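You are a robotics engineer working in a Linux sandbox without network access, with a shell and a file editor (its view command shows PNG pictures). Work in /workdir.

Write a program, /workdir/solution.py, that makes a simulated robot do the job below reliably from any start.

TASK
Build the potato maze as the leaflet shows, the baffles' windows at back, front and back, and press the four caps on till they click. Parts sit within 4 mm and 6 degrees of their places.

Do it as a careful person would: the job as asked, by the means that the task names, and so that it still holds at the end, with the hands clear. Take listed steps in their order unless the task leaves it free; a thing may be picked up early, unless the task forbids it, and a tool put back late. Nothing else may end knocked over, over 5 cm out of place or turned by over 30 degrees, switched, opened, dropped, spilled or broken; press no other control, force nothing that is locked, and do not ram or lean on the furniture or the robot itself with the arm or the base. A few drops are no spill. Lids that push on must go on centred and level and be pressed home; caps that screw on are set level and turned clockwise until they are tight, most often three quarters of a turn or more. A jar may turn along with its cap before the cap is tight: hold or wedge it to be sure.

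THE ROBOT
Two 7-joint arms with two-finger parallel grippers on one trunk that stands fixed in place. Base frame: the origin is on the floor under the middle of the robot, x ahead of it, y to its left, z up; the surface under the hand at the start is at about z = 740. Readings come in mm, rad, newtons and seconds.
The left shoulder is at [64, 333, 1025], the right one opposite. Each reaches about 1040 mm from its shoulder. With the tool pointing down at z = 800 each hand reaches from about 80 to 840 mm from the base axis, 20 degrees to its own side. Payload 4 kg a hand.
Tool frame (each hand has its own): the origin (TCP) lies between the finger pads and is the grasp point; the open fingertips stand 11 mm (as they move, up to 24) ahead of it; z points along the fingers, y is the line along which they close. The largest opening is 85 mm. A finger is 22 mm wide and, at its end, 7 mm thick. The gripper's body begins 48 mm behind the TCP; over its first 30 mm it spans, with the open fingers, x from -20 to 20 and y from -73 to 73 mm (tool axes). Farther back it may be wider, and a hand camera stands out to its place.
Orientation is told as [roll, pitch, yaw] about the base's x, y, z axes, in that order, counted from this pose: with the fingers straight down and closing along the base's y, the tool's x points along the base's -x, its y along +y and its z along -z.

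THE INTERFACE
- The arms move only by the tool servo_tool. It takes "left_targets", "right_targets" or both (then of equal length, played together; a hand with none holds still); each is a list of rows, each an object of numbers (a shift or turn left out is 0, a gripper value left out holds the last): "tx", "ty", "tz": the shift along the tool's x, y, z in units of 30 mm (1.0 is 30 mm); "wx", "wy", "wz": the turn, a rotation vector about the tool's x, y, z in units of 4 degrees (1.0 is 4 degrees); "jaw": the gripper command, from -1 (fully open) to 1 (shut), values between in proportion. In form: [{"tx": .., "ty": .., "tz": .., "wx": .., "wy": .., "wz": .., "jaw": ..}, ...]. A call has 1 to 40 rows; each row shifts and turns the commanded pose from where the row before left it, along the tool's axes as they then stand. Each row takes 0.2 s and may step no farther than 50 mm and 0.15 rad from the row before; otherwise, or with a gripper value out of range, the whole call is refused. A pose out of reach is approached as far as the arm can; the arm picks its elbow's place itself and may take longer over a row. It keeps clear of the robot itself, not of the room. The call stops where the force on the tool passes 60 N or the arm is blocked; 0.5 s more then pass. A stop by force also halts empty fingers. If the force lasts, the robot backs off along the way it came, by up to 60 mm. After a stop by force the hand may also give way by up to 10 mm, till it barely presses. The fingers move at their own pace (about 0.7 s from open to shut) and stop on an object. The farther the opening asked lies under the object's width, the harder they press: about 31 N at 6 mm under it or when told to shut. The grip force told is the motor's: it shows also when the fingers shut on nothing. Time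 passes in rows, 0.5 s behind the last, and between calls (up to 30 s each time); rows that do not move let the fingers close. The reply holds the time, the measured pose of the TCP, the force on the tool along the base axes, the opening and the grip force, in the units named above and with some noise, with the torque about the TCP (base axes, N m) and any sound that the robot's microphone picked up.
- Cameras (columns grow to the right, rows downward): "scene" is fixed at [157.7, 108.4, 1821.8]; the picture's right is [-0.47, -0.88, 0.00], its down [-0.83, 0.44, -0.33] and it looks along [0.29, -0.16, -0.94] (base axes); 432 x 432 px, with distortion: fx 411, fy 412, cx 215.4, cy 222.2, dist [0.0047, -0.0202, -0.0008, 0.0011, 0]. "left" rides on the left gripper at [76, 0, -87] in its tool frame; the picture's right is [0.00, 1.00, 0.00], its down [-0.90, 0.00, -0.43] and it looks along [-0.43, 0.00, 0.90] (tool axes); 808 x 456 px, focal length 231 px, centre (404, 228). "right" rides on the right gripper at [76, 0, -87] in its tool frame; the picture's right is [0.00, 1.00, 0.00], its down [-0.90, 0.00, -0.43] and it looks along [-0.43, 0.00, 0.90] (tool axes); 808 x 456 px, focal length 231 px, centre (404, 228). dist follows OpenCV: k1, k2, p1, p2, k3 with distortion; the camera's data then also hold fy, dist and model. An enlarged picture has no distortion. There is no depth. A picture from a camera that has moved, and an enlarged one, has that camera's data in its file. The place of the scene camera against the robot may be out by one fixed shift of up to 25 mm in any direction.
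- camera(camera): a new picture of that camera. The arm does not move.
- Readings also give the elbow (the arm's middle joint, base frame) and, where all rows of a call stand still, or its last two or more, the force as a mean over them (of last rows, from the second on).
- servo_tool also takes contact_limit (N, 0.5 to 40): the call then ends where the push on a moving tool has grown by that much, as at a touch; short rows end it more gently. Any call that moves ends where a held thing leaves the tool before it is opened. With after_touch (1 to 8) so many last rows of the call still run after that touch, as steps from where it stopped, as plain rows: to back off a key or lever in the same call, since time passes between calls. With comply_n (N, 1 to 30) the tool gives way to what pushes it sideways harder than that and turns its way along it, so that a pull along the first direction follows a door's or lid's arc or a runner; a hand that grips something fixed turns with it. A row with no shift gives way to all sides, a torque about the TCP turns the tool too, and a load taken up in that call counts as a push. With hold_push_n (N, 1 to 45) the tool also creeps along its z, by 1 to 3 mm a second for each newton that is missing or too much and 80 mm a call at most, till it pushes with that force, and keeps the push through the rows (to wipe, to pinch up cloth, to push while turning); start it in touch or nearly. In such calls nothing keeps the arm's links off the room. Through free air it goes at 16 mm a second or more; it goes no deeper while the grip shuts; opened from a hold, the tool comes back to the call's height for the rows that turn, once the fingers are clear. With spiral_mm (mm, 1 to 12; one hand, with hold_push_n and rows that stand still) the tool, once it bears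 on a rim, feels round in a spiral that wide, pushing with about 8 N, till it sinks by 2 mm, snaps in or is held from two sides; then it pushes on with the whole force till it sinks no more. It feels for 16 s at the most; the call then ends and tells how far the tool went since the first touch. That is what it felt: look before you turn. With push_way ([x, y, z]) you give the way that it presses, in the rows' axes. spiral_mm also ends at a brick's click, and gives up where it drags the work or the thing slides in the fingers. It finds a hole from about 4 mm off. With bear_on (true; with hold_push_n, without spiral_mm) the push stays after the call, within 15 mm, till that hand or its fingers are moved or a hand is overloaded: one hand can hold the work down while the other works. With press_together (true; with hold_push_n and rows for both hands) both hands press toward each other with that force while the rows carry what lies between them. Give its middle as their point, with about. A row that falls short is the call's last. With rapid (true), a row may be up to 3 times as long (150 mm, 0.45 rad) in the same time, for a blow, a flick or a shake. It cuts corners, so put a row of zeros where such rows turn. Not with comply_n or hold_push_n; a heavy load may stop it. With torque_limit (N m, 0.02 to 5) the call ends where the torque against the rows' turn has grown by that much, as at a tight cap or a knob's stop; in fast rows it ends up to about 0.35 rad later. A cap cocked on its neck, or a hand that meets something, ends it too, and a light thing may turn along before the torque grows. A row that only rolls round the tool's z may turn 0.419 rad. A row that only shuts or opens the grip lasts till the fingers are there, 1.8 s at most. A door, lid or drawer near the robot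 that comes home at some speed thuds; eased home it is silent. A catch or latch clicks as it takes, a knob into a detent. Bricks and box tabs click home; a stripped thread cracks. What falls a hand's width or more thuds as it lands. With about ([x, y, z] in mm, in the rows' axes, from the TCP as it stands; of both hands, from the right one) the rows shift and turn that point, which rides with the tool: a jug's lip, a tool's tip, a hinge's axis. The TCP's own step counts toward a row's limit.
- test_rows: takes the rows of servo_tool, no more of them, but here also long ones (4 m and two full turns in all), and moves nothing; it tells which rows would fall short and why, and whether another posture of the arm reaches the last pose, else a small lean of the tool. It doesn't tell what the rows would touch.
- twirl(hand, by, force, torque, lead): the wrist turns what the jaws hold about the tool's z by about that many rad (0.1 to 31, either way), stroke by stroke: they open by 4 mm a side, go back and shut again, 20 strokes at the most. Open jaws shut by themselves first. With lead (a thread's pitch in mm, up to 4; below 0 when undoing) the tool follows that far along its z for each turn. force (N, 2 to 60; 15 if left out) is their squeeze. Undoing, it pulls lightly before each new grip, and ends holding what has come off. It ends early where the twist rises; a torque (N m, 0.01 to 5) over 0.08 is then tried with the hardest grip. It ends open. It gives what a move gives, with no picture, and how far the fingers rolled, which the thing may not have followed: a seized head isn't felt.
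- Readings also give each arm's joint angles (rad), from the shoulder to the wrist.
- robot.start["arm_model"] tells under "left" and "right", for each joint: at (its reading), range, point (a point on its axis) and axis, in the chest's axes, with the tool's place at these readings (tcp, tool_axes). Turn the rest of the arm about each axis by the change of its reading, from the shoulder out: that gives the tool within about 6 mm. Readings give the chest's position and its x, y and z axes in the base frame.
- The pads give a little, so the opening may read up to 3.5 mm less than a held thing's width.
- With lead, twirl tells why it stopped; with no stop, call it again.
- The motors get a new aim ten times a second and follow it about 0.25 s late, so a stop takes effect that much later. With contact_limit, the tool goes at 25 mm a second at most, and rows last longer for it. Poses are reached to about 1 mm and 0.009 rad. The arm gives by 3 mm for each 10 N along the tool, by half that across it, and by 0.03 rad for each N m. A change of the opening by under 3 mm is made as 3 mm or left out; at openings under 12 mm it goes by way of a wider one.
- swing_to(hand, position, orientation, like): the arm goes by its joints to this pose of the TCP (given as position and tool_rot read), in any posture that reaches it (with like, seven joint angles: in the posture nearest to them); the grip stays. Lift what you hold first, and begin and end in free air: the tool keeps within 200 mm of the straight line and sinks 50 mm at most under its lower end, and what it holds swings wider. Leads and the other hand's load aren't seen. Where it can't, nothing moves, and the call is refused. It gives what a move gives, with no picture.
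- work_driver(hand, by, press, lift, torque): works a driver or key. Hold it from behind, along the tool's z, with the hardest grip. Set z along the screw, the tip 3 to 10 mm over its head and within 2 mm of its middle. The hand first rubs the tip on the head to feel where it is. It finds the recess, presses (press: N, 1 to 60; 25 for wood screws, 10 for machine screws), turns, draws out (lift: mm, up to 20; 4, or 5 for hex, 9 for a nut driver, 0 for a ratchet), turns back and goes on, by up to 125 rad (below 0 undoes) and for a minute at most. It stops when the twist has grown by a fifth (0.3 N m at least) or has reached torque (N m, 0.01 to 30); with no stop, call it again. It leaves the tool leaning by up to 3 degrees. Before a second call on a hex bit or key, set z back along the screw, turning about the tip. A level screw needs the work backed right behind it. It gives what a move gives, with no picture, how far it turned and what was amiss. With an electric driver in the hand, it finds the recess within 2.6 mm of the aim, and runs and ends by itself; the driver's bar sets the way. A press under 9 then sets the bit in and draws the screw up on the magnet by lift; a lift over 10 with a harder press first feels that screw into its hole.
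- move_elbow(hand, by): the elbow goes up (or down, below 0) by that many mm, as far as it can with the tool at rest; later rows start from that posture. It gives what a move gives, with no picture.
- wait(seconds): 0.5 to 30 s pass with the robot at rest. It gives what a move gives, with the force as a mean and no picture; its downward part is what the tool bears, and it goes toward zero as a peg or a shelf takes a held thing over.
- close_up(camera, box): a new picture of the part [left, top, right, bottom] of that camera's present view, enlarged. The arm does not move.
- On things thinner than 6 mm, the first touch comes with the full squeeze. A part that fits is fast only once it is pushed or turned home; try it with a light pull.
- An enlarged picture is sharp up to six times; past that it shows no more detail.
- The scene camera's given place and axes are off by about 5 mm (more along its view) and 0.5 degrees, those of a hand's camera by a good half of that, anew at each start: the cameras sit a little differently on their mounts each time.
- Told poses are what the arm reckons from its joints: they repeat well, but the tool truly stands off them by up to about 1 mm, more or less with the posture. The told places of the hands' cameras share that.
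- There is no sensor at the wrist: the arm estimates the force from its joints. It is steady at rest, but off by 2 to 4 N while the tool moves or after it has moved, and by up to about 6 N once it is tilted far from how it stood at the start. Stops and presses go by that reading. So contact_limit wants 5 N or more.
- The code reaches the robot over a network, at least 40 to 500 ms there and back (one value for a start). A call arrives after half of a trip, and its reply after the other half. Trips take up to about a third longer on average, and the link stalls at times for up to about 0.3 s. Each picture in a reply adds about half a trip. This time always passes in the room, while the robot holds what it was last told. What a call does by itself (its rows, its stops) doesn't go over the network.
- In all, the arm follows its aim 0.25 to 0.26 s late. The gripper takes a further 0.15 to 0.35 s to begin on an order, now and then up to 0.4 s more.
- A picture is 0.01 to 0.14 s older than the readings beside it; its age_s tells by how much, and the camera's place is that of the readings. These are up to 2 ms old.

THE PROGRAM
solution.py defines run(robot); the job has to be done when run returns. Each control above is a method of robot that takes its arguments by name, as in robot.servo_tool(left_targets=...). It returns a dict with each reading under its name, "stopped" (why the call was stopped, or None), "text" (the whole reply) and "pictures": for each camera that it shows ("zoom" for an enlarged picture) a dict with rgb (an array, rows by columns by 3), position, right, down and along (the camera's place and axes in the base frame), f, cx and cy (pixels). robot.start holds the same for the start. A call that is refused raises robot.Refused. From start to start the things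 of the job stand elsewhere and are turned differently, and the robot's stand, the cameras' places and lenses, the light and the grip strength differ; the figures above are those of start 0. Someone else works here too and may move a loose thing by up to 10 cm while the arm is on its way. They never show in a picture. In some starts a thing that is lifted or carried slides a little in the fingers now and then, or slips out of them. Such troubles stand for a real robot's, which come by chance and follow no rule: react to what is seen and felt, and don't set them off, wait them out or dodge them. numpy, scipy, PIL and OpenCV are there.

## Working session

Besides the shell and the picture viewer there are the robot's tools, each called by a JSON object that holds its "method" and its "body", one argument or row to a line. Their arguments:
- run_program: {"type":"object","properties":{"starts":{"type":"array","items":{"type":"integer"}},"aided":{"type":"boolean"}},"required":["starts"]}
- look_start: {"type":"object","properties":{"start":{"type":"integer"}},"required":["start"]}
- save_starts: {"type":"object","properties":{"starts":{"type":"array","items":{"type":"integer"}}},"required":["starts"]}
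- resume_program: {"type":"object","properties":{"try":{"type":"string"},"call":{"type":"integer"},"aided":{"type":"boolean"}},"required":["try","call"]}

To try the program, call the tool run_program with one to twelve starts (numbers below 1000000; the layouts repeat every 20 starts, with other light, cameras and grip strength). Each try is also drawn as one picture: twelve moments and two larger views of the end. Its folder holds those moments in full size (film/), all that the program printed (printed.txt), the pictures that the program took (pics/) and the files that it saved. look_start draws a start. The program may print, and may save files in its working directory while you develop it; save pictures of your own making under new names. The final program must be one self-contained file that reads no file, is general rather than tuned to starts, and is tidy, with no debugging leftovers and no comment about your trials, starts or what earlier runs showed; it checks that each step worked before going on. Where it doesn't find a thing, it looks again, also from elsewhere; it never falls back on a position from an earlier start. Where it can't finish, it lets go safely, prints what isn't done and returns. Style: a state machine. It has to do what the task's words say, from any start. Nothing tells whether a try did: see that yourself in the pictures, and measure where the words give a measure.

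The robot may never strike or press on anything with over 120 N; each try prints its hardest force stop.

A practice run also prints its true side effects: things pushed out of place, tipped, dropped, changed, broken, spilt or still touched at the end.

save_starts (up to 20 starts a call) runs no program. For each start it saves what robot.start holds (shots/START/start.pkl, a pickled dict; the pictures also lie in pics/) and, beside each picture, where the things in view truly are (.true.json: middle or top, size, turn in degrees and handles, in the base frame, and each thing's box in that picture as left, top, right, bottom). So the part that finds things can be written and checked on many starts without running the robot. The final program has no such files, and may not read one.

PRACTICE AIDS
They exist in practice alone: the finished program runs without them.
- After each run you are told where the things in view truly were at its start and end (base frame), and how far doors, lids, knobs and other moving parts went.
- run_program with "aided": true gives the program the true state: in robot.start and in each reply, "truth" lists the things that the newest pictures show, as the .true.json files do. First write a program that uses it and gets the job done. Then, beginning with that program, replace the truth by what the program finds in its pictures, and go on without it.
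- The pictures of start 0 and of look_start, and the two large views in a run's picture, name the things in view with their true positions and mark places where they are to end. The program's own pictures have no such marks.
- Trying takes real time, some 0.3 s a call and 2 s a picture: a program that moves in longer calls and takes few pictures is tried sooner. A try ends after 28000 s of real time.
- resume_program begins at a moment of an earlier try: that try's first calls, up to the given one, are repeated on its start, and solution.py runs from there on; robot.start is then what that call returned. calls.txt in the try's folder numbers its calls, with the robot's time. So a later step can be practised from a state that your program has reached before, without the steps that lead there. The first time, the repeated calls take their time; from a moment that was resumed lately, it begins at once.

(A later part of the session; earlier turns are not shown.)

```bash
cd /workdir && cat src/f_bench.py
```

```text
# ---------------------------------------------------------------- what is where

# How far a thing may be from where it is thought to be: mm along and rad about its own axes.
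ROUGHLY = np.array([5.0, 5.0, 3.0, 0.005, 0.005, 0.025])
STANDING = np.array([1.5, 1.5, 0.3, 0.0, 0.0, 0.012])
IN_SLOT = np.array([0.7, 0.4, 0.3, 0.04, 0.002, 0.005])
IN_SOCKET = np.array([0.3, 0.3, 0.3, 0.012, 0.012, 0.012])
MOUNTING = np.array([3.0, 3.0, 5.0, 0.006, 0.006, 0.006])
SEARCHED = np.array([5.0, 3.0, 0.3, 0.0, 0.0, 0.025])
POOR_FIT, FAIR_FIT, GOOD_FIT = 0.3, 0.5, 0.75
LEAST_SCORE = {BASE: 0.22, RACK: 0.22, STAND: 0.15, LID: 0.3, POT: 0.33, POTATO: 0.48, CAP: 0.42}


class Bench:
    """The things on the table, and the hands that look at them."""

    def __init__(self, link):
        self.hands = [Hand(link, "left"), Hand(link, "right")]
        self.base, self.rack, self.stand = Thing("base", BASE), Thing("rack", RACK), Thing("post stand", STAND)
        self.pot, self.potato, self.lid = Thing("pot", POT), Thing("potato", POTATO), Thing("lid", LID)
        self.caps = [Thing(f"cap {k + 1}", CAP) for k in range(4)]
        self.posts = [Thing(f"post {k + 1}", POST, Frame([(k - 1.5) * STAND_PITCH, 0, -STAND_HOLE_DEPTH]), self.stand)
                      for k in range(4)]
        names = ("window wall", "baffle 1", "baffle 2", "baffle 3", "short wall", "clear pane", "long wall")
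        self.panels = [Thing(name, shape, Frame([0, (k - 3) * RACK_PITCH, -RACK_SLOT_DEPTH]), self.rack)
                       for k, (name, shape) in enumerate(zip(names, RACK_ORDER))]
        self.kit = [self.base, self.rack, self.stand, self.lid, self.pot, self.potato, *self.caps, *self.posts, *self.panels]
        self.calibrated = set()

    @property
    def things(self):
        """Those whose places are known."""
        return [thing for thing in self.kit if (thing.holder.offset if thing.holder in self.kit else thing.offset)]

    def fit(self, thing, pictures, spread, pivot=None, starts=()):
        """Fits the thing from where it is and from any other starts; the best fit, the nearer the better, remains."""
        spread = spread * np.r_[np.ones(5), bool(thing.shape.symmetry), np.ones(len(spread) - 6)]
        before, tries = thing.pose, []
        for start in (before, *starts):
            thing.pose = start
            support = fit(thing, pictures, spread, self.things, pivot)
            tries.append((support - 0.004 * np.linalg.norm(thing.pose.place - before.place), support, thing.pose))
        _, support, thing.pose = max(tries, key=lambda each: each[0])
        return support

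    def confirm(self, thing, pictures, spread, least=FAIR_FIT, starts=()):
        """Refines the thing's pose if the pictures show it about there."""
        before = thing.offset
        if self.fit(thing, pictures, spread, starts=starts) >= least:
            return True
        thing.offset = before
        return False

    def recognise(self, thing, picture, centre, radius):
        """Looks for a thing that stands by itself: where it was, else anywhere within the radius."""
        before, shape = thing.offset, thing.shape
        level = TABLE + {BASE: BASE_HEIGHT, RACK: RACK_HEIGHT, STAND: STAND_HEIGHT}.get(shape, TRAY_FLOOR)
        sure = picture.hand in self.calibrated
        spread = STANDING if sure else ROUGHLY
        thing.offset = Frame([*centre[:2], level], before.yaw if before else 0.0)
        support = self.fit(thing, [picture], spread) if before and sure else 0.0
        if support >= GOOD_FIT:
            return True
        best, best_pose = max(support, FAIR_FIT), thing.pose if support > FAIR_FIT else None
        yaws = np.radians(np.arange(0, 360 / shape.symmetry, 3)) if shape.symmetry else [0.0]
        group = [thing] + [other for other in self.kit if other.holder is thing]
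        others = [other for other in self.things if other not in group and other.holder not in self.hands]
        for score, pose in search(group, picture, centre, radius, yaws, 6):
            if score > LEAST_SCORE[shape] and all(other.distance(pose.at([[0, 0, 1]]))[0] > 4 for other in others):
                thing.offset = pose
                support = self.fit(thing, [picture], np.maximum(spread, SEARCHED))
                if support + 0.5 * (score - 1.5 * LEAST_SCORE[shape]) > best:
                    best, best_pose = support + 0.5 * (score - 1.5 * LEAST_SCORE[shape]), thing.pose
        thing.offset = Frame([*best_pose.place[:2], level], best_pose.yaw) if best_pose else before
        return best_pose is not None

    def review(self, picture, things):
        """Looks in a wide picture for those of the things that may show well in it. Returns what it has found."""
        found, eye = [], picture.camera.place
        for thing in things:
            if thing.offset is None:
                centre, radius = eye + picture.camera.axes[:, 2] * 100, 350
            elif thing.holder is None and flat_distance(thing.pose.place, eye) < 300:
                centre, radius = thing.pose.place, 130
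                others = [other for other in self.things if thing not in (other, other.holder)]
                if picture.visible(thing.pose.at(thing.shape.spots), others).mean() < 0.3:
                    continue
            else:
                continue
            if self.recognise(thing, picture, centre, radius):
                found.append(thing)
        return found

    def take_turn(self, hand):
        """Gets the other hand out of this one's way."""
        for other in self.hands:
            if other is not hand:
                self.park(other)

    def park(self, hand):
        """Draws the hand back towards its shoulder, and no farther out than a little past the kit."""
        edge = max([0.0] + [(hand.outward * thing.corners[:, 1]).max() for thing in self.things if thing.holder is None])
        aside = np.clip(edge + 200 - abs(hand.shoulder[1]), 175, 230)
        rest = tool_pose(hand.shoulder + [np.sqrt(355 ** 2 - aside ** 2), hand.outward * aside, -60], 0.0)
        if np.linalg.norm(hand.pose.place - rest.place) > 50:
            hand.travel(rest, self.safe_height(hand))

    def safe_height(self, hand):
        """Where the TCP must be for the fingers, and what they hold, to pass over everything."""
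        held = [thing.pose.place[2] for thing in self.things if thing.holder is hand]
        return FREE_AIR + max([16.0] + [hand.pose.place[2] - foot for foot in held])

    def find(self, thing, hand=None, near=None):
        """Looks for a thing from above, from one place after another."""
        near = thing if thing.offset else near
        if near:
            spots = [near.pose.place[:2] + shift for shift in ([-50, 0], [-130, 60], [30, -50], [-150, -50])]
        else:
            spots = [(480, y) for y in (60, -260, 380, -100, -400, 540)]
        for spot, twist in zip(spots, (1.4, -1.4) * 3):
            looker = hand or min(self.hands, key=lambda each: flat_distance(each.shoulder, spot))
            yaw = heading(spot - looker.shoulder[:2]) + twist * looker.outward
            self.take_turn(looker)
            looker.travel(looker.within_reach(tool_pose([*spot, TABLE + 260], yaw).moved(x=-70)), self.safe_height(looker))
            picture = looker.look()
            if self.review(picture, [thing]):
                return picture
        raise Setback(f"the {thing.name} is nowhere to be seen")

    def calibrate(self, hand, thing):
        """Finds how the hand's camera sits on its mount, from four views of a flat thing."""
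        self.take_turn(hand)
        bearing, pictures, sightings = heading(thing.pose.place - hand.shoulder), [], []
        side, level = np.sign(hand.twist(hand.pose)), thing.pose.place[2]
        for twist, height, back, aside in ((2.0, 200, 50, 40), (0.9, 260, 50, -70), (-0.3, 185, 60, 0), (-1.4, 220, 50, 70)):
            pose = tool_pose([*thing.pose.place[:2], TABLE + height], bearing + side * twist).moved(-back, aside)
            hand.travel(hand.within_reach(pose), self.safe_height(hand))
            picture = hand.look(thing.corners, margin=15)
            if self.recognise(thing, picture, thing.pose.place, 40) and self.confirm(
                    thing, [picture], ROUGHLY, starts=[thing.pose.raised(z) for z in (-14, -7, 7, 14)]):
                pictures.append(picture)
                sightings.append(picture.camera.local(thing.pose.place))

        def misfit(values):
            places = [picture.told.nudged(values[2:] * MOUNTING).at(seen) for picture, seen in zip(pictures, sightings)]
            return np.r_[np.ravel(np.subtract(places, [*values[:2], level])), values[2:]]

        if len(pictures) > 2:
            values = least_squares(misfit, np.r_[thing.pose.place[:2], np.zeros(6)]).x
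            thing.pose, hand.mount = Frame([*values[:2], level], thing.pose.yaw), values[2:] * MOUNTING
            self.fit(thing, pictures, np.r_[1.5, 1.5, 0.0, 0.0, 0.0, 0.01, MOUNTING / 1.5])
        if len(pictures) < 3 or self.fit(thing, pictures, np.r_[1.0, 1.0, 0.0, 0.0, 0.0, 0.005, MOUNTING / 3]) < GOOD_FIT:
            hand.mount, thing.offset = np.zeros(6), None
            raise Setback(f"the {hand.side} camera's views of the {thing.name} do not agree")
        self.calibrated.add(hand)

    def view(self, hand, pose, points, least_shift=0.0):
        """Moves to the spot around the pose that shows the points best, and takes a picture of them."""
        def worth(tool):
            camera = tool @ Frame(CAMERA_PLACE, CAMERA_AXES)
            seen = camera.local(points)
            shown = np.all(abs(seen[:, :2]) < 0.46 * CAMERA_SIZE / CAMERA_FOCAL * seen[:, 2:], axis=1)
            for thing in [Thing("gripper", gripper, Frame([0, 0, 0]), hand), *self.things]:
                posed = Thing(thing.name, thing.shape, tool @ thing.offset) if thing.holder is hand else thing
                shown &= ~posed.hides(points, camera.place)
            return np.mean(shown / np.linalg.norm(seen, axis=1)) * (1 - flat_distance(tool.place, pose.place) / 700)

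        gripper = gripper_shape(hand.width)
        shifts = [turn(pose.yaw + k * np.pi / 4) @ [length, 0, 0]
                  for length in (0, 35, 70, 130) if length >= least_shift for k in range(8 if length else 1)]
        hand.travel(max((hand.within_reach(pose.shifted(shift)) for shift in shifts), key=worth), self.safe_height(hand))
        return hand.look(np.vstack([points + [x, y, 0] for x in (-25, 25) for y in (-25, 25)]))

    def clearance(self, skins, part):
        """For each set of points, its distance from all but the part."""
        near = [thing for thing in self.things if thing is not part and thing.distance(skins[0, :1])[0] < 200]
        return np.min([np.full(len(skins), 99.0)] + [thing.distance(skins).min(1) for thing in near], axis=0)
```

```bash
cd /workdir && cat src/g_build.py
```

```text
# ---------------------------------------------------------------- the job

class Grip:
    """How a kind of part is held: the heights above its foot of the pads' contact and of the fingertips,
    its width, the openings for taking it and for letting it go, and where along it the fingers may lie."""

    def __init__(self, contact, lowest, width, opening, release, spots=(0.0,)):
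        self.contact, self.lowest, self.width, self.opening, self.release = contact, lowest, width, opening, release
        self.spots = spots

    def tools(self, yaws, lean):
        """The tool's possible poses in the part's frame."""
        overlap = (self.contact - self.lowest - 11 * np.sin(lean)) / np.cos(lean)
        return [tool_pose([x, 0, self.contact], yaw, lean).moved(z=overlap - finger_reach(self.width))
                for x in self.spots for yaw in yaws]


SHORT_GRIP, LONG_GRIP = Grip(70, 55, 4, 22, 14), Grip(69, 54, 4, 22, 14, spots=(-6.0, -2.5, 2.5, 6.0))
GRIPS = {POT: Grip(34, 24, 53, 72, 68), POTATO: Grip(25, 16, 37, 56, 50), BAFFLE: Grip(83, 68, 4, 22, 14),
         POST: Grip(80, 64, 20, 38, 30), LID: Grip(17, 7, 23, 42, 38), CAP: Grip(11, 3.5, 20, 36, 30),
         WINDOW_WALL: SHORT_GRIP, SHORT_WALL: SHORT_GRIP, LONG_WALL: LONG_GRIP, PANE: LONG_GRIP}


FEELERS = 1.2 * np.array([(0, 0, 0), (0, 1, 0), (0, -1, 0), (1, 0, 0), (-1, 0, 0)])


class Step:
    """One part, its seat in the maze's frame, how deep it is led into it, and the posts that lead it."""

    def __init__(self, part, place, yaw, depth, guides=()):
        self.part, self.seat, self.depth, self.guides = part, Frame(place, np.radians(yaw)), depth, guides
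        self.grip, self.home = GRIPS[part.shape], (part.holder, part.offset)


def leaflet(bench):
    """The steps in the leaflet's order. A baffle's own x points to its window."""
    window, *baffles, short, pane, long = bench.panels
    posts, post_top = bench.posts, POST_HEIGHT - SOCKET_DEPTH
    return [Step(bench.pot, [RECESS_X, 0, -RECESS_DEPTH], 0, RECESS_DEPTH),
            Step(bench.potato, [RECESS_X, 0, SOIL_HEIGHT - RECESS_DEPTH], 0, POT_HEIGHT - SOIL_HEIGHT),
            *(Step(baffle, [x, 0, -SLOT_DEPTH], yaw, SLOT_DEPTH) for baffle, x, yaw in zip(baffles, SLOTS, (90, -90, 90))),
            *(Step(post, [x, y, -SOCKET_DEPTH], 0, SOCKET_DEPTH) for post, (x, y) in zip(posts, CORNERS)),
            Step(window, [105, 0, 0], 90, post_top, posts[1:3]),
            Step(short, [-105, 0, 0], 90, post_top, posts[::3]),
            Step(long, [0, 50, 0], 0, post_top, posts[:2]),
            Step(pane, [0, -50, 0], 0, post_top, posts[2:]),
            Step(bench.lid, [0, 0, post_top], 0, PIN_HEIGHT, posts),
            *(Step(cap, [x, y, post_top + LID_THICKNESS + 1], 0, PIN_HEIGHT - LID_THICKNESS - 1, [post])
              for cap, post, (x, y) in zip(bench.caps, posts, CORNERS))]


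def turns(symmetry):
    return np.linspace(0, 2 * np.pi, symmetry or 24, endpoint=False)


def window_points(side):
    return np.array([(side * x, y, z) for x in range(7, 38, 3) for y in (-2.1, 2.1) for z in (85, 81)], float)


class Builder:
    """A state machine: each state is a method that returns the next state."""

    def __init__(self, robot):
        self.link = Link(robot)
        self.bench = Bench(self.link)
        self.steps, self.unpressed = leaflet(self.bench), []
        self.hand, self.grasp, self.setbacks, self.clicks = self.bench.hands[0], None, 0, 0

    def run(self):
        state = self.survey
        while state:
            try:
                state = state()
            except Setback as setback:
                print(f"Setback: {setback}.")
                self.setbacks += 1
                state = None if state == self.give_up else self.recover if self.setbacks < 7 else self.give_up
        undone = [f"fit {step.part.name}" for step in self.steps] + [f"press {cap.name}" for cap in self.unpressed]
        print(f"Not done: {', '.join(undone)}." if undone else "The potato maze is built.")

    # ---- helpers

    @property
    def step(self):
        return self.steps[0]

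    def holding(self):
        return bool(self.steps) and self.step.part.holder is self.hand and self.hand.width > self.step.grip.width / 2

    def seated(self):
        part, seat = self.step.part, self.seat()
        turned_round = part.shape is BAFFLE and abs(wrap(part.pose.yaw - seat.yaw)) > 1
        return part.holder is self.bench.base and flat_distance(part.pose.place, seat.place) < 3 and not turned_round

    def check_hold(self):
        if not self.holding():
            raise Setback(f"the {self.step.part.name} is not in the fingers")

    def rise(self):
        height = self.bench.safe_height(self.hand) - self.hand.aim.place[2]
        if height > 0:
            self.hand.go(self.hand.aim.raised(min(height, 22)), self.hand.aim.raised(height), speed=(50, 150))

    def strain(self, hand, tools, opening, lift):
        """How awkward each tool pose is: for the arm's reach, for the wrist and for the room around the fingers."""
        skin = gripper_skin(opening)
        skins = np.array([np.vstack([tool.at(skin), tool.raised(22).at(skin)]) for tool in tools])
        room = self.bench.clearance(skins, self.step.part)
        cost = 0.5 * np.maximum(0, 15 - room) + 6 * np.maximum(0, 6 - room) + 200 * (room < 0.5)
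        for k, tool in enumerate(tools):
            spare, bend, twist = hand.spare_reach(tool.raised(lift)), hand.spare_bend(tool.raised(lift)), abs(hand.twist(tool))
            cost[k] += 3 * max(0, 35 - spare) + 1000 * max(0, 8 - spare) + 0.8 * max(0, 50 - bend)
            cramp = max(0, 275 - np.linalg.norm(hand.arm(tool)))
            cost[k] += 2 * cramp + 1000 * max(0, cramp - 25)
            cost[k] += 2 * twist ** 2 + 1000 * (twist > WIDEST_TWIST - 1.2 * tool.lean)
            cost[k] += 0.5 * max(0, -hand.outward * tool.place[1] - 250)
        return cost

    def best_seating(self, hand, grasp, seat):
        """The least awkward of the tool poses that put the part into the seat, and its strain."""
        shape = self.step.part.shape
        tools = [seat.moved(yaw=yaw) @ grasp for yaw in turns(1 if shape is BAFFLE else shape.symmetry)]
        cost = self.strain(hand, tools, self.step.grip.release, FREE_AIR - seat.place[2])
        inward = self.bench.base.pose.place - seat.place
        cost += [-0.05 * inward @ turn(tool.yaw)[:, 0] for tool in tools]
        return tools[np.argmin(cost)], cost.min()

    def plan_grasp(self, hands):
        """Chooses the hand, and the tool's pose in the part's frame, that suit both taking and seating it."""
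        part, grip, options = self.step.part, self.step.grip, []
        start, seat = part.pose.upright(), self.bench.base.pose @ self.step.seat
        for hand in hands:
            for lean in np.radians([0, 12, 22, 32, 40]):
                grasps = grip.tools(turns(part.shape.symmetry * (2 if part.shape is LID else 1)), lean)
                costs = self.strain(hand, [start @ grasp for grasp in grasps], grip.opening, FREE_AIR - start.place[2])
                for k in np.argsort(costs)[:8 if part.shape.symmetry else 1]:
                    cost = costs[k] + self.best_seating(hand, grasps[k], seat)[1]
                    options.append((cost + 130 * lean + flat_distance(hand.shoulder, start.place) / 15, hand, grasps[k]))
        _, self.hand, self.grasp = min(options, key=lambda option: option[0])

    def locate_part(self, picture):
        bench, part = self.bench, self.step.part
        lead = part.holder or part
        if not bench.recognise(lead, picture, lead.pose.place, 130):
            return False
        leanings = [part.pose.upright().nudged([0, 0, 0, lean, 0, 0]) for lean in (-0.08, 0.08) if part.shape in RACK_ORDER]
        return part is lead or bench.confirm(part, [picture], self.play(part), self.least_fit(part), leanings)

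    @staticmethod
    def play(part):
        return IN_SOCKET if part.shape is POST else IN_SLOT if part.shape in RACK_ORDER else STANDING

    @staticmethod
    def least_fit(part):
        return 0.2 if part.shape is PANE else FAIR_FIT

    def beside(self, tool):
        """The tool's pose above the part, within reach and, for a panel, so far aside that a face shows."""
        part = self.step.part
        aside = turn(part.pose.yaw)[:, 1] * (60 + 15 * self.setbacks) * (part.shape in RACK_ORDER)
        views = [self.hand.within_reach(tool.shifted(side * aside)) for side in (-1, 1)]
        return max(views, key=lambda view: min(45.0, abs(part.pose.local(view.at(CAMERA_PLACE))[1])))

    def window_side(self, baffle, picture):
        """1 if the baffle's window is where its pose says, -1 if at its other end."""
        if abs(baffle.pose.local(picture.camera.place)[1]) < 20:
            raise Setback(f"{baffle.name} is seen edge-on")
        light = []
        for side in (1, -1):
            points = baffle.pose.at(window_points(side))
            points = points[picture.visible(points, self.bench.things)]
            if len(points) < 6:
                raise Setback(f"the window of {baffle.name} is hidden")
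            light.append(picture.colours(points).mean())
        if abs(light[0] - light[1]) < 0.2:
            raise Setback(f"the window of {baffle.name} cannot be made out")
        return np.sign(light[0] - light[1])

    def measure_hold(self, lifted=True):
        """Finds how the part lies in the fingers, which hold it true across but let it slide along the pads."""
        hand, part, grip = self.hand, self.step.part, self.step.grip
        picture, before = hand.look(part.corners), part.pose
        swivel = 0.02 if part.shape is LID else 0.004
        pivot = Frame(before.at([0, 0, grip.contact]), hand.pose.yaw)
        along, down = (0.5 + 4 * np.sin(hand.pose.lean), 3.0) if lifted else (self.play(part)[0], 0.3)
        overlap = part.corners[:, 2].max() - hand.pose.at([0, 0, finger_reach(grip.width)])[2]
        slides = [before.raised(-slide) for slide in (7, 14, 21, 28) if lifted and slide < overlap - 10]
        support = self.bench.fit(part, [picture], np.array([along, 0.5, down, 0.004, 0.006, swivel]), pivot, slides)
        if support < GOOD_FIT and lifted:
            near, part.pose = part.pose, before
            if self.bench.fit(part, [picture], np.array([4.0, 0.5, 8.0, 0.004, 0.07, 3 * swivel]), pivot) < support + 0.1:
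                part.pose = near
        return picture

    def top_points(self, things):
        return np.vstack([thing.pose.at(rectangle(0, 0, *(0.9 * (thing.shape.high - thing.shape.low)[:2]),
                                                  thing.shape.high[2] + 0.1, 6.0)[:, :3]) for thing in things])

    def seat(self):
        """The part's seat, moved to where the tops of its posts really are."""
        base, step = self.bench.base, self.step
        if not step.guides:
            return base.pose @ step.seat
        height = step.seat.place[2] + step.depth + SOCKET_DEPTH
        tops = np.array([complex(*post.offset.at([0, 0, height])[:2]) for post in step.guides])
        places = np.array([complex(*CORNERS[self.bench.posts.index(post)]) for post in step.guides])
        yaw = np.angle(np.vdot(places - places.mean(), tops - tops.mean()))
        shift = tops.mean() - places.mean()
        return base.pose @ Frame(step.seat.place + [shift.real, shift.imag, 0], step.seat.yaw + yaw)

    # ---- states

    def survey(self):
        bench = self.bench
        large = [bench.base, bench.rack, bench.lid]
        for hand in bench.hands if not bench.things else ():
            picture = Picture(self.link.readings["pictures"][hand.side], hand)
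            bench.review(picture, [thing for thing in large if thing.offset is None])
        for thing in large:
            if thing.offset is None:
                bench.find(thing)
        return self.calibrate

    def calibrate(self):
        bench = self.bench
        for hand, things in zip(bench.hands, ((bench.base, bench.rack), (bench.lid, bench.base))):
            if hand not in bench.calibrated:
                self.hand = hand
                bench.calibrate(hand, things[self.setbacks % 2])
        return self.take_stock

    def take_stock(self):
        bench = self.bench
        while missing := [thing for thing in bench.kit if thing.offset is None]:
            bench.review(bench.find(missing[0], near=bench.lid), missing[1:])
        return self.choose

    def choose(self):
        self.setbacks, self.clicks = 0, self.link.clicks
        return self.approach if self.steps else self.press if self.unpressed else self.clear_away

    def approach(self):
        bench, part = self.bench, self.step.part
        self.plan_grasp(bench.hands)
        hand = self.hand
        bench.take_turn(hand)
        above = part.pose.upright() @ self.grasp
        above = above.raised(bench.safe_height(hand) - above.place[2])
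        hand.travel(self.beside(above), bench.safe_height(hand), self.step.grip.opening)
        self.first_look = hand.look(np.vstack([(part.holder or part).corners, part.corners]), margin=25)
        before = part.pose
        if not self.locate_part(self.first_look):
            raise Setback(f"the {part.name} is not where it was")
        if part.shape is BAFFLE and self.window_side(part, self.first_look) < 0:
            part.pose = part.pose.moved(yaw=np.pi)
        if flat_distance(before.place, part.pose.place) > 12:
            bench.review(hand.look(), bench.kit)
            return self.approach
        return self.take

    def take(self):
        hand, part, grip = self.hand, self.step.part, self.step.grip
        self.plan_grasp([hand])
        hover = part.shape.high[2] - grip.lowest + 10
        hand.travel((part.pose.upright() @ self.grasp).raised(hover), self.bench.safe_height(hand))
        picture = hand.look(part.corners, margin=15)
        if not self.bench.confirm(part, [picture], self.play(part), self.least_fit(part)):
            raise Setback(f"the {part.name} has gone from under the hand")
        self.bench.confirm(part, [self.first_look, picture], self.play(part), self.least_fit(part))
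        tool = part.pose.upright() @ self.grasp
        top = part.shape.high * UP
        hand.go(tool.raised(hover - 6).shifted(part.pose.at(top) - part.pose.upright().at(top)), tool, contact_limit=9)
        hand.jaws(0)
        if abs(hand.width - grip.width) > 3:
            raise Setback(f"the fingers have not closed on the {part.name}")
        self.step.home = part.holder, part.offset
        part.holder, part.offset = hand, Frame(hand.pose.local(part.pose.place) * [1, 0, 1], self.grasp.axes.T)
        self.measure_hold(lifted=False)
        self.rise()
        self.check_hold()
        return self.align

    def align(self):
        bench, hand, step = self.bench, self.hand, self.step
        tool, _ = self.best_seating(hand, step.part.offset.inverse(), self.seat())
        if step.guides:
            points = self.top_points(step.guides)
        else:
            points = bench.base.pose.at(BASE.edges[::4, :3]) + 0.1 * UP
        before = bench.base.pose
        picture = bench.view(hand, tool.raised(bench.safe_height(hand) - tool.place[2]), points)
        self.check_hold()
        if not bench.recognise(bench.base, picture, before.place, 130):
            bench.find(bench.base, hand)
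            raise Setback("the maze was not where it had been")
        if np.linalg.norm(bench.base.pose.at(BASE.corners) - before.at(BASE.corners), axis=1).max() > 15:
            return self.align
        for post in step.guides:
            bench.confirm(post, [picture], IN_SOCKET)
        self.measure_hold()
        return self.insert

    def insert(self):
        bench, hand, step = self.bench, self.hand, self.step
        tool, _ = self.best_seating(hand, step.part.offset.inverse(), self.seat())
        hand.travel(tool.raised(step.depth + 12), bench.safe_height(hand))
        self.check_hold()
        picture = self.measure_hold()
        before = bench.base.offset
        support = bench.fit(bench.base, [picture], STANDING / 3)
        if support < GOOD_FIT or step.guides:
            bench.base.offset = before
        if 0 < support < POOR_FIT:
            raise Setback("the maze is no longer under the hand")
        tool, _ = self.best_seating(hand, step.part.offset.inverse(), self.seat())
        for shift in FEELERS:
            aim = tool.shifted(self.seat().axes @ shift)
            hand.go(aim.raised(step.depth + 3), contact_limit=8)
            aim = aim.shifted(0.7 * (hand.aim.place - hand.pose.place) * [1, 1, 0])
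            hand.move([aim.raised(max(step.depth - 5, 4)), aim.raised(3), aim.raised(-4)], (8, 25, 10), contact_limit=7)
            if 2.5 < hand.pose.place[2] - tool.place[2] < step.depth - 6:
                hand.move([aim.raised(-5)], 15, contact_limit=10)
            self.check_hold()
            height = hand.pose.place[2] - tool.place[2]
            if height < min(step.depth / 2, 30):
                return self.let_go
            hand.move([aim.raised(step.depth + 3)], 40)
            if not step.depth - 6 < height < step.depth + 3:
                break
        raise Setback(f"the {step.part.name} has not gone into its seat")

    def let_go(self):
        bench, hand, step = self.bench, self.hand, self.step
        part, seat = step.part, self.seat()
        if flat_distance(hand.pose.place, hand.aim.place) > 0.5:
            hand.move([hand.aim.shifted((hand.pose.place - hand.aim.place) * [1, 1, 0])], 20)
        hand.jaws(step.grip.release)
        part.pass_to(bench.base)
        part.pose = Frame(seat.place, seat.yaw + (part.pose.yaw - seat.yaw) * (part.shape.symmetry == 0))
        self.rise()
        return self.inspect

    def inspect(self):
        bench, hand, part = self.bench, self.hand, self.step.part
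        if part.shape is BAFFLE:
            hand.travel(self.beside(hand.aim), bench.safe_height(hand))
            picture = hand.look(part.corners, margin=30)
        else:
            picture = bench.view(hand, hand.aim, self.top_points([part]))
        bench.confirm(bench.base, [picture], STANDING / 2, GOOD_FIT)
        if not bench.confirm(part, [picture], self.play(part), 0.7 * self.least_fit(part)):
            raise Setback(f"the {part.name} is not to be seen in its seat")
        if part.shape is BAFFLE and self.window_side(part, picture) < 0:
            part.pose = part.pose.moved(yaw=np.pi)
        if not self.seated():
            raise Setback(f"the {part.name} does not sit as it should")
        if part.shape is CAP and self.link.clicks == self.clicks:
            self.unpressed.append(part)
        self.steps.pop(0)
        return self.choose

    def press(self):
        bench, cap = self.bench, self.unpressed[0]
        self.hand = hand = min(bench.hands, key=lambda each: flat_distance(each.shoulder, cap.pose.place))
        bench.take_turn(hand)
        bearing = heading(cap.pose.place - hand.shoulder)
        yaw = bearing + np.clip(wrap(heading(bench.base.pose.place - cap.pose.place) - bearing), -2.0, 2.0)
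        hand.jaws(0)
        picture = bench.view(hand, tool_pose([*cap.pose.place[:2], bench.safe_height(hand) + 20], yaw), self.top_points([cap]))
        if not bench.confirm(cap, [picture], STANDING):
            bench.find(bench.base, hand)
            raise Setback(f"{cap.name} is not where it was put")
        tool, clicks = tool_pose(cap.pose.at([0, 0, CAP_HEIGHT + finger_reach(0)]), yaw), self.link.clicks
        hand.travel(tool.raised(6), bench.safe_height(hand))
        idle = hand.reading("contact_force")
        for depth in range(3, 64, 3):
            stopped = hand.servo([{"tz": (9 if depth == 3 else 3) / 60}] * 2 + [{"tz": 0.0}] * 2)
            if stopped or self.link.clicks > clicks or np.linalg.norm(hand.reading("contact_force") - idle) > 48:
                break
        hand.aim = tool.raised(-depth)
        hand.move([tool.raised(6)], 40)
        self.rise()
        self.unpressed.pop(0)
        if self.link.clicks == clicks:
            self.unpressed.append(cap)
            raise Setback(f"{cap.name} has not clicked")
        return self.choose

    def clear_away(self):
        for hand in self.bench.hands:
            self.bench.park(hand)

    def recover(self):
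        bench, hand = self.bench, self.hand
        if self.holding():
            self.rise()
            return self.align
        part = self.step.part if self.steps else None
        if part and part.holder is hand:
            part.holder, part.offset = self.step.home
        elif part and hand.width < self.step.grip.release - 4:
            hand.jaws(self.step.grip.opening)
        self.rise()
        if len(bench.calibrated) < 2 or len(bench.things) < len(bench.kit):
            return self.survey
        if not part:
            return self.press if self.unpressed else self.clear_away
        if self.seated():
            return self.inspect
        bench.find(part.holder or part)
        return self.approach

    def give_up(self):
        if self.holding():
            self.rise()
            holder, offset = self.step.home
            tool = (holder.pose @ offset if holder else offset) @ self.step.part.offset.inverse()
            self.hand.travel(tool.raised(25), self.bench.safe_height(self.hand))
            self.hand.move([tool.raised(-5)], 12, contact_limit=7)
            self.hand.jaws(self.step.grip.release)
            self.step.part.pass_to(None)
        self.rise()
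        return self.clear_away()


def run(robot):
    Builder(robot).run()
```

```bash
cd /workdir && cat dev/log.py dev/off.py dev/build.sh dev/ed.py dev/final.py; ls runs | tail -50
```

```text
# ======== development logging (not part of the final program)
import json as _json, time as _time, traceback as _tb
np.set_printoptions(precision=2, suppress=True, linewidth=220)
_S = dict(n=0, truth={}, B=None, log=None, stop=None)
def _w(*a):
    _S['log'].write(' '.join(str(x) for x in a) + '\n'); _S['log'].flush()
def _f(F): return f"{F.place}{np.degrees(Rotation.from_matrix(F.axes).as_euler('xyz'))}"
def _dump(F): return None if F is None else [F.place.tolist(), F.axes.tolist()]
_call0 = Link.call
def _call(self, tool, **a):
    r = _call0(self, tool, **a); _S['n'] += 1
    if tool == 'servo_tool':
        side = 'left' if 'left_targets' in a else 'right'
        o = {k: v for k, v in a.items() if 'targets' not in k}
        heard = [l for l in r['text'].splitlines() if 'heard' in l]
        _w(f"  #{_S['n']} t{r['clock']:.0f} {side[0]} {len(a[side + '_targets'])}r {o or ''} p{np.array(r[side + '_position'])} F{np.array(r[side + '_contact_force'])} w{r[side + '_gripper_width']} q{np.array(r[side + '_joint angles'])} ey{r[side + '_elbow'][1]:.0f}", (r['stopped'] or '')[:60], heard or '')
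    elif tool in ('move_elbow', 'swing_to'):
        side = a['hand']; _w(f"  #{_S['n']} t{r['clock']:.0f} {side[0]} {tool} p{np.array(r[side + '_position'])} q{np.array(r[side + '_joint angles'])} ey{r[side + '_elbow'][1]:.0f}", (r['stopped'] or '')[:60])
    if r.get('truth'):
        T = r['truth']; T = T.get('things', T) if isinstance(T, dict) else T
        _S['last_truth'] = T
        if tool in ('camera', 'close_up'):
            _S['tf'].write(_json.dumps([_S['n'], T]) + '\n'); _S['tf'].flush()
    return r
Link.call = _call
_pic0 = Picture.__init__
def _pic(self, data, hand):
    _pic0(self, data, hand); self.n = _S['n']; b = _S['B'].bench
    _S['pf'].write(_json.dumps(dict(n=self.n, side=hand.side, mount=hand.mount.tolist(), width=hand.width, tool=_dump(hand.pose),
        things=[(t.name, getattr(t.holder, 'name', getattr(t.holder, 'side', None)), _dump(t.offset)) for t in b.kit])) + '\n'); _S['pf'].flush()
Picture.__init__ = _pic
_TN = {BASE: 'maze base', POT: 'clay pot', POTATO: 'seed potato', LID: 'maze lid', CAP: 'post cap', POST: 'corner post', BAFFLE: 'black baffle',
       WINDOW_WALL: 'window wall', SHORT_WALL: 'short wall', LONG_WALL: 'long wall', PANE: 'clear pane'}
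def _vs(thing):
    c = thing.pose.at((thing.shape.low + thing.shape.high) / 2)
    T = [t for t in _S.get('last_truth', []) if t['name'] == _TN.get(thing.shape)]
    if not T: return ''
    t = min(T, key=lambda t: np.linalg.norm(c - t['centre']))
    dy = np.degrees(wrap(thing.pose.yaw - np.radians(t['yaw']), 2 * np.pi / thing.shape.symmetry)) if thing.shape.symmetry else 0
    return f"TRUTH d{np.round(c - t['centre'], 1)} dyaw {dy:.1f} tilt {t['tilt']}"
_fit0 = fit
def fit(thing, pictures, spread, others=(), pivot=None):
    before = thing.pose; ref = pivot or before
    s = _fit0(thing, pictures, spread, others, pivot)
    d = ref.inverse() @ thing.pose @ before.inverse() @ ref
    _w(f"    fit {thing.name} {[p.n for p in pictures]} s{spread[0]:.1f} -> {s:.2f} d{_f(d)}", _vs(thing), pictures[0].hand.mount * [1, 1, 1, 1e3, 1e3, 1e3] if len(spread) > 6 else '')
    return s
_search0 = search
def search(things, picture, centre, radius, yaws, count=3):
    r = _search0(things, picture, centre, radius, yaws, count)
    _w(f"    search {things[0].name} [{picture.n}] r{radius}", [(round(s, 2), *np.round(p.place[:2]).tolist(), round(np.degrees(p.yaw))) for s, p in r]); return r
def _state(name):
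    f0 = getattr(Builder, name)
    def f(self):
        _w(f"== {name} {self.steps[0].part.name if self.steps else ''} #{_S['n']} t{self.link.readings['clock']:.0f} real{_time.time() - _S['t0']:.0f}")
        try: return f0(self)
        except Setback as e:
            _w('!! SETBACK', e); print(f"[#{_S['n']} {name}]", end=' '); raise
    setattr(Builder, name, f)
for _n in [n for n in 'survey calibrate take_stock approach take align insert let_go inspect press clear_away recover give_up retrieve review finish'.split() if hasattr(Builder, n)]: _state(_n)
_plan0 = Builder.plan_grasp
def _plan(self, *a):
    _plan0(self, *a); t = self.step.part.pose.upright() @ self.grasp
    _w(f"    plan {self.hand.side} lean {np.degrees(self.grasp.lean):.0f} twist {np.degrees(self.hand.twist(t)):.0f} spare {self.hand.spare_reach(t):.0f}")
Builder.plan_grasp = _plan
def run(robot):
    _S.update(log=open('log.txt', 'w'), pf=open('pics.jsonl', 'w'), tf=open('truth.jsonl', 'w'), t0=_time.time(), n=0)
    if robot.start.get('truth'):
        T = robot.start['truth']; _S['last_truth'] = T.get('things', T) if isinstance(T, dict) else T
    _S['B'] = Builder(robot)
    try: _S['B'].run()
    except Exception:
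        _w(_tb.format_exc()); raise
    print(f"calls {_S['n']} clock {_S['B'].link.readings['clock']:.0f} real {_time.time() - _S['t0']:.0f}")
"""offline helpers: load logged pictures as Picture objects, draw overlays"""
import sys,glob,json,time; sys.path.insert(0,'/workdir/dev')
from sol import *
import vis
from vis import save,truth
np.set_printoptions(precision=2,suppress=True,linewidth=200)
rad,deg=np.radians,np.degrees
ML=np.array([-0.94,3.54,0.03,.00577,.00748,-.00584]); MR=np.array([-3.71,-0.27,-4.96,.0005,-.0011,-.0025])
class H: pass
def pic(path,mount=np.zeros(6),width=85):
    d=vis.load(path); h=H(); h.mount=np.array(mount,float); h.width=width
    cam=Frame(d['position'],Rotation.from_matrix(np.array([d['right'],d['down'],d['along']]).T).as_matrix())
    h.pose=cam@Frame(CAMERA_PLACE,CAMERA_AXES).inverse()
    p=Picture(d,h); p.tool=h.pose; p.rgb=d['rgb']; return p
def P(run,n,m=np.zeros(6),width=85): return pic(glob.glob(f'/workdir/runs/{run:03d}_*/pics/{n:03d}_*.png')[0],m,width)
def draw(p,things,others=(),scale=1,crop=None,gripper=False,gain=1):
    im=cv2.resize(np.clip(p.rgb*float(gain),0,255).astype(np.uint8),None,fx=scale,fy=scale,interpolation=cv2.INTER_CUBIC); U=[]
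    for t in things:
        e=t.outline(p.camera.place,[p.gripper,*things,*others]); u=p.project(t.pose.at(e[:,:3]))*scale; U.append(u)
        for a in u:
            if 0<=a[0]<im.shape[1] and 0<=a[1]<im.shape[0]: im[int(a[1]),int(a[0])]=(0,255,255); im[int(a[1]),min(int(a[0])+1,im.shape[1]-1)]=(0,255,255)
    if gripper:
        for b in p.gripper.shape.boxes[[0,2,3,4,5]]:
            c=p.project(p.gripper.pose.at(Shape([b]).corners))*scale
            cv2.polylines(im,[cv2.convexHull(c.astype(np.int32))],True,(255,0,255),1)
    if crop:
        u=np.vstack(U); lo=np.maximum(u.min(0)-crop,0).astype(int); hi=(u.max(0)+crop).astype(int); im=im[lo[1]:hi[1],lo[0]:hi[0]]
    return im
def tile(ims,cols,out='/workdir/v/a.png'):
    h=max(i.shape[0] for i in ims); w=max(i.shape[1] for i in ims); M=np.zeros((h*((len(ims)+cols-1)//cols),w*cols,3),np.uint8)
    for k,i in enumerate(ims): M[k//cols*h:k//cols*h+i.shape[0],k%cols*w:k%cols*w+i.shape[1]]=i
    save(out,M)
def fmt(F): return f'{F.place} rot {deg(Rotation.from_matrix(F.axes).as_euler("xyz"))}'
class _L:
    def __init__(s): s.readings={f'{h}_{k}':v for h in('left','right') for k,v in (('position',[0,0,0]),('tool_rot',[0,0,0]),('gripper_width',85))}
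def rundir(run,start): return glob.glob(f'/workdir/runs/{run:03d}_start{start}*')[0]
def RP(run,start,n,side=None):
    """the picture of call n with the mount and the bench of that moment"""
    R=rundir(run,start); L=[json.loads(l) for l in open(R+'/pics.jsonl')]
    files=sorted(f for f in glob.glob(R+'/pics/*.png') if not f.split('/')[-1].startswith('000'))
    later=[d for d in L if d['n']>0]
    if n==0: d=[d for d in L if d['n']==0 and d['side']==side][0]; f=R+f'/pics/000_{side}.png'
    else: k=[d['n'] for d in later].index(n); d=later[k]; f=files[k]
    link=_L(); b=Bench(link); hand=b.hands[d['side']=='right']; hand.mount=np.array(d['mount'])
    tool=Frame(*d['tool']); s=d['side']
    link.readings.update({s+'_position':tool.place,s+'_tool_rot':Rotation.from_matrix(tool.axes@np.diag([-1.,1,-1])).as_euler('xyz'),s+'_gripper_width':d['width']})
    by={t.name:t for t in b.kit}; by.update(left=b.hands[0],right=b.hands[1])
    for name,holder,off in d['things']:
        if name in by: by[name].holder=by.get(holder); by[name].offset=Frame(*off) if off else None
    data=vis.load(f); p=Picture(data,hand); p.rgb=data['rgb']; p.file=f
    return p,b
#!/bin/bash
cd /workdir; cat src/*.py > solution.py; cp solution.py dev/sol.py; if [ -n "$1" ]; then cat "$@" >> solution.py; fi; python3 -m py_compile solution.py && echo built
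import glob
def sub(a,b,n=1):
    hits=[p for p in sorted(glob.glob('/workdir/src/*.py')) if a in open(p).read()]
    assert len(hits)==1,(hits,a)
    s=open(hits[0]).read(); assert n==0 or s.count(a)==n,(s.count(a),a)
    open(hits[0],'w').write(s.replace(a,b))
def between(start,end,new):
    hits=[p for p in sorted(glob.glob('/workdir/src/*.py')) if start in open(p).read()]
    assert len(hits)==1,(hits,start)
    s=open(hits[0]).read(); assert s.count(start)==1,start; i=s.index(start); j=s.index(end,i+1) if end else len(s)
    open(hits[0],'w').write(s[:i]+new+s[j:])
"""errors of the parts against their places, from the last truth of an aided run"""
import sys,json,numpy as np
N={'black baffle':[(-18,0,37),(23,0,37),(64,0,37)],'corner post':[(-105,50,45),(105,50,45),(105,-50,45),(-105,-50,45)],'window wall':[(105,0,44.5)],'short wall':[(-105,0,44.5)],
   'long wall':[(0,50,44.5)],'clear pane':[(0,-50,44.5)],'maze lid':[(0,0,104.5)],'post cap':[(-105,50,103.5),(105,50,103.5),(105,-50,103.5),(-105,-50,103.5)],'clay pot':[(-60.6,0,12.5)],'seed potato':[(-60.6,0,48)]}
for R in sys.argv[1:]:
    T=[json.loads(l) for l in open(R+'/truth.jsonl')]
    if not T: continue
    last={}
    for n,th in T:
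        b=[t for t in th if t['name']=='maze base']
        if not b: continue
        b=b[0]; a=np.radians(b['yaw']); M=np.array([[np.cos(a),np.sin(a),0],[-np.sin(a),np.cos(a),0],[0,0,1]])
        for t in th:
            if t['name'] in N:
                p=M@(np.array(t['centre'])-[*b['centre'][:2],764]); d=[p-np.array(q) for q in N[t['name']]]; k=int(np.argmin([np.linalg.norm(x) for x in d]))
                if np.linalg.norm(d[k])<8: last.setdefault((t['name'],k),[]).append((n,d[k],t['tilt'],(t['yaw']-b['yaw']+180)%360-180))
    out=[]
    for k in range(3):
        v=last.get(('black baffle',k))
        if v: out.append(f"b{k+1}: dx {np.mean([x[1][0] for x in v[-12:]]):+.1f} yaw {v[-1][3]:.0f} tilts {''.join(str(min(9,x[2])) for x in v[:8])}..{v[-1][2]}")
    worst=max(((np.linalg.norm(np.mean([x[1] for x in v[-6:]],0)),k) for k,v in last.items() if k[0]!='black baffle'))
    print(R[5:],' | '.join(out),f'| n {len(last)} worst other {worst[0]:.1f} {worst[1]}')
014_start20
014_start27
014_start34
014_start38
015_start20
015_start21
015_start22
015_start23
015_start24
015_start25
015_start26
015_start28
016_start20
017_start41
017_start44
017_start45
017_start47
017_start49
017_start50
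017_start51
017_start53
017_start54
017_start56
017_start57
017_start58
018_start50
019_start23
019_start47
019_start50
019_start60
019_start62
019_start63
019_start66
019_start68
019_start69
019_start71
019_start72
019_start75
020_start61
020_start62
020_start64
020_start65
020_start66
020_start67
020_start73
020_start74
020_start76
020_start77
020_start78
020_start79
```

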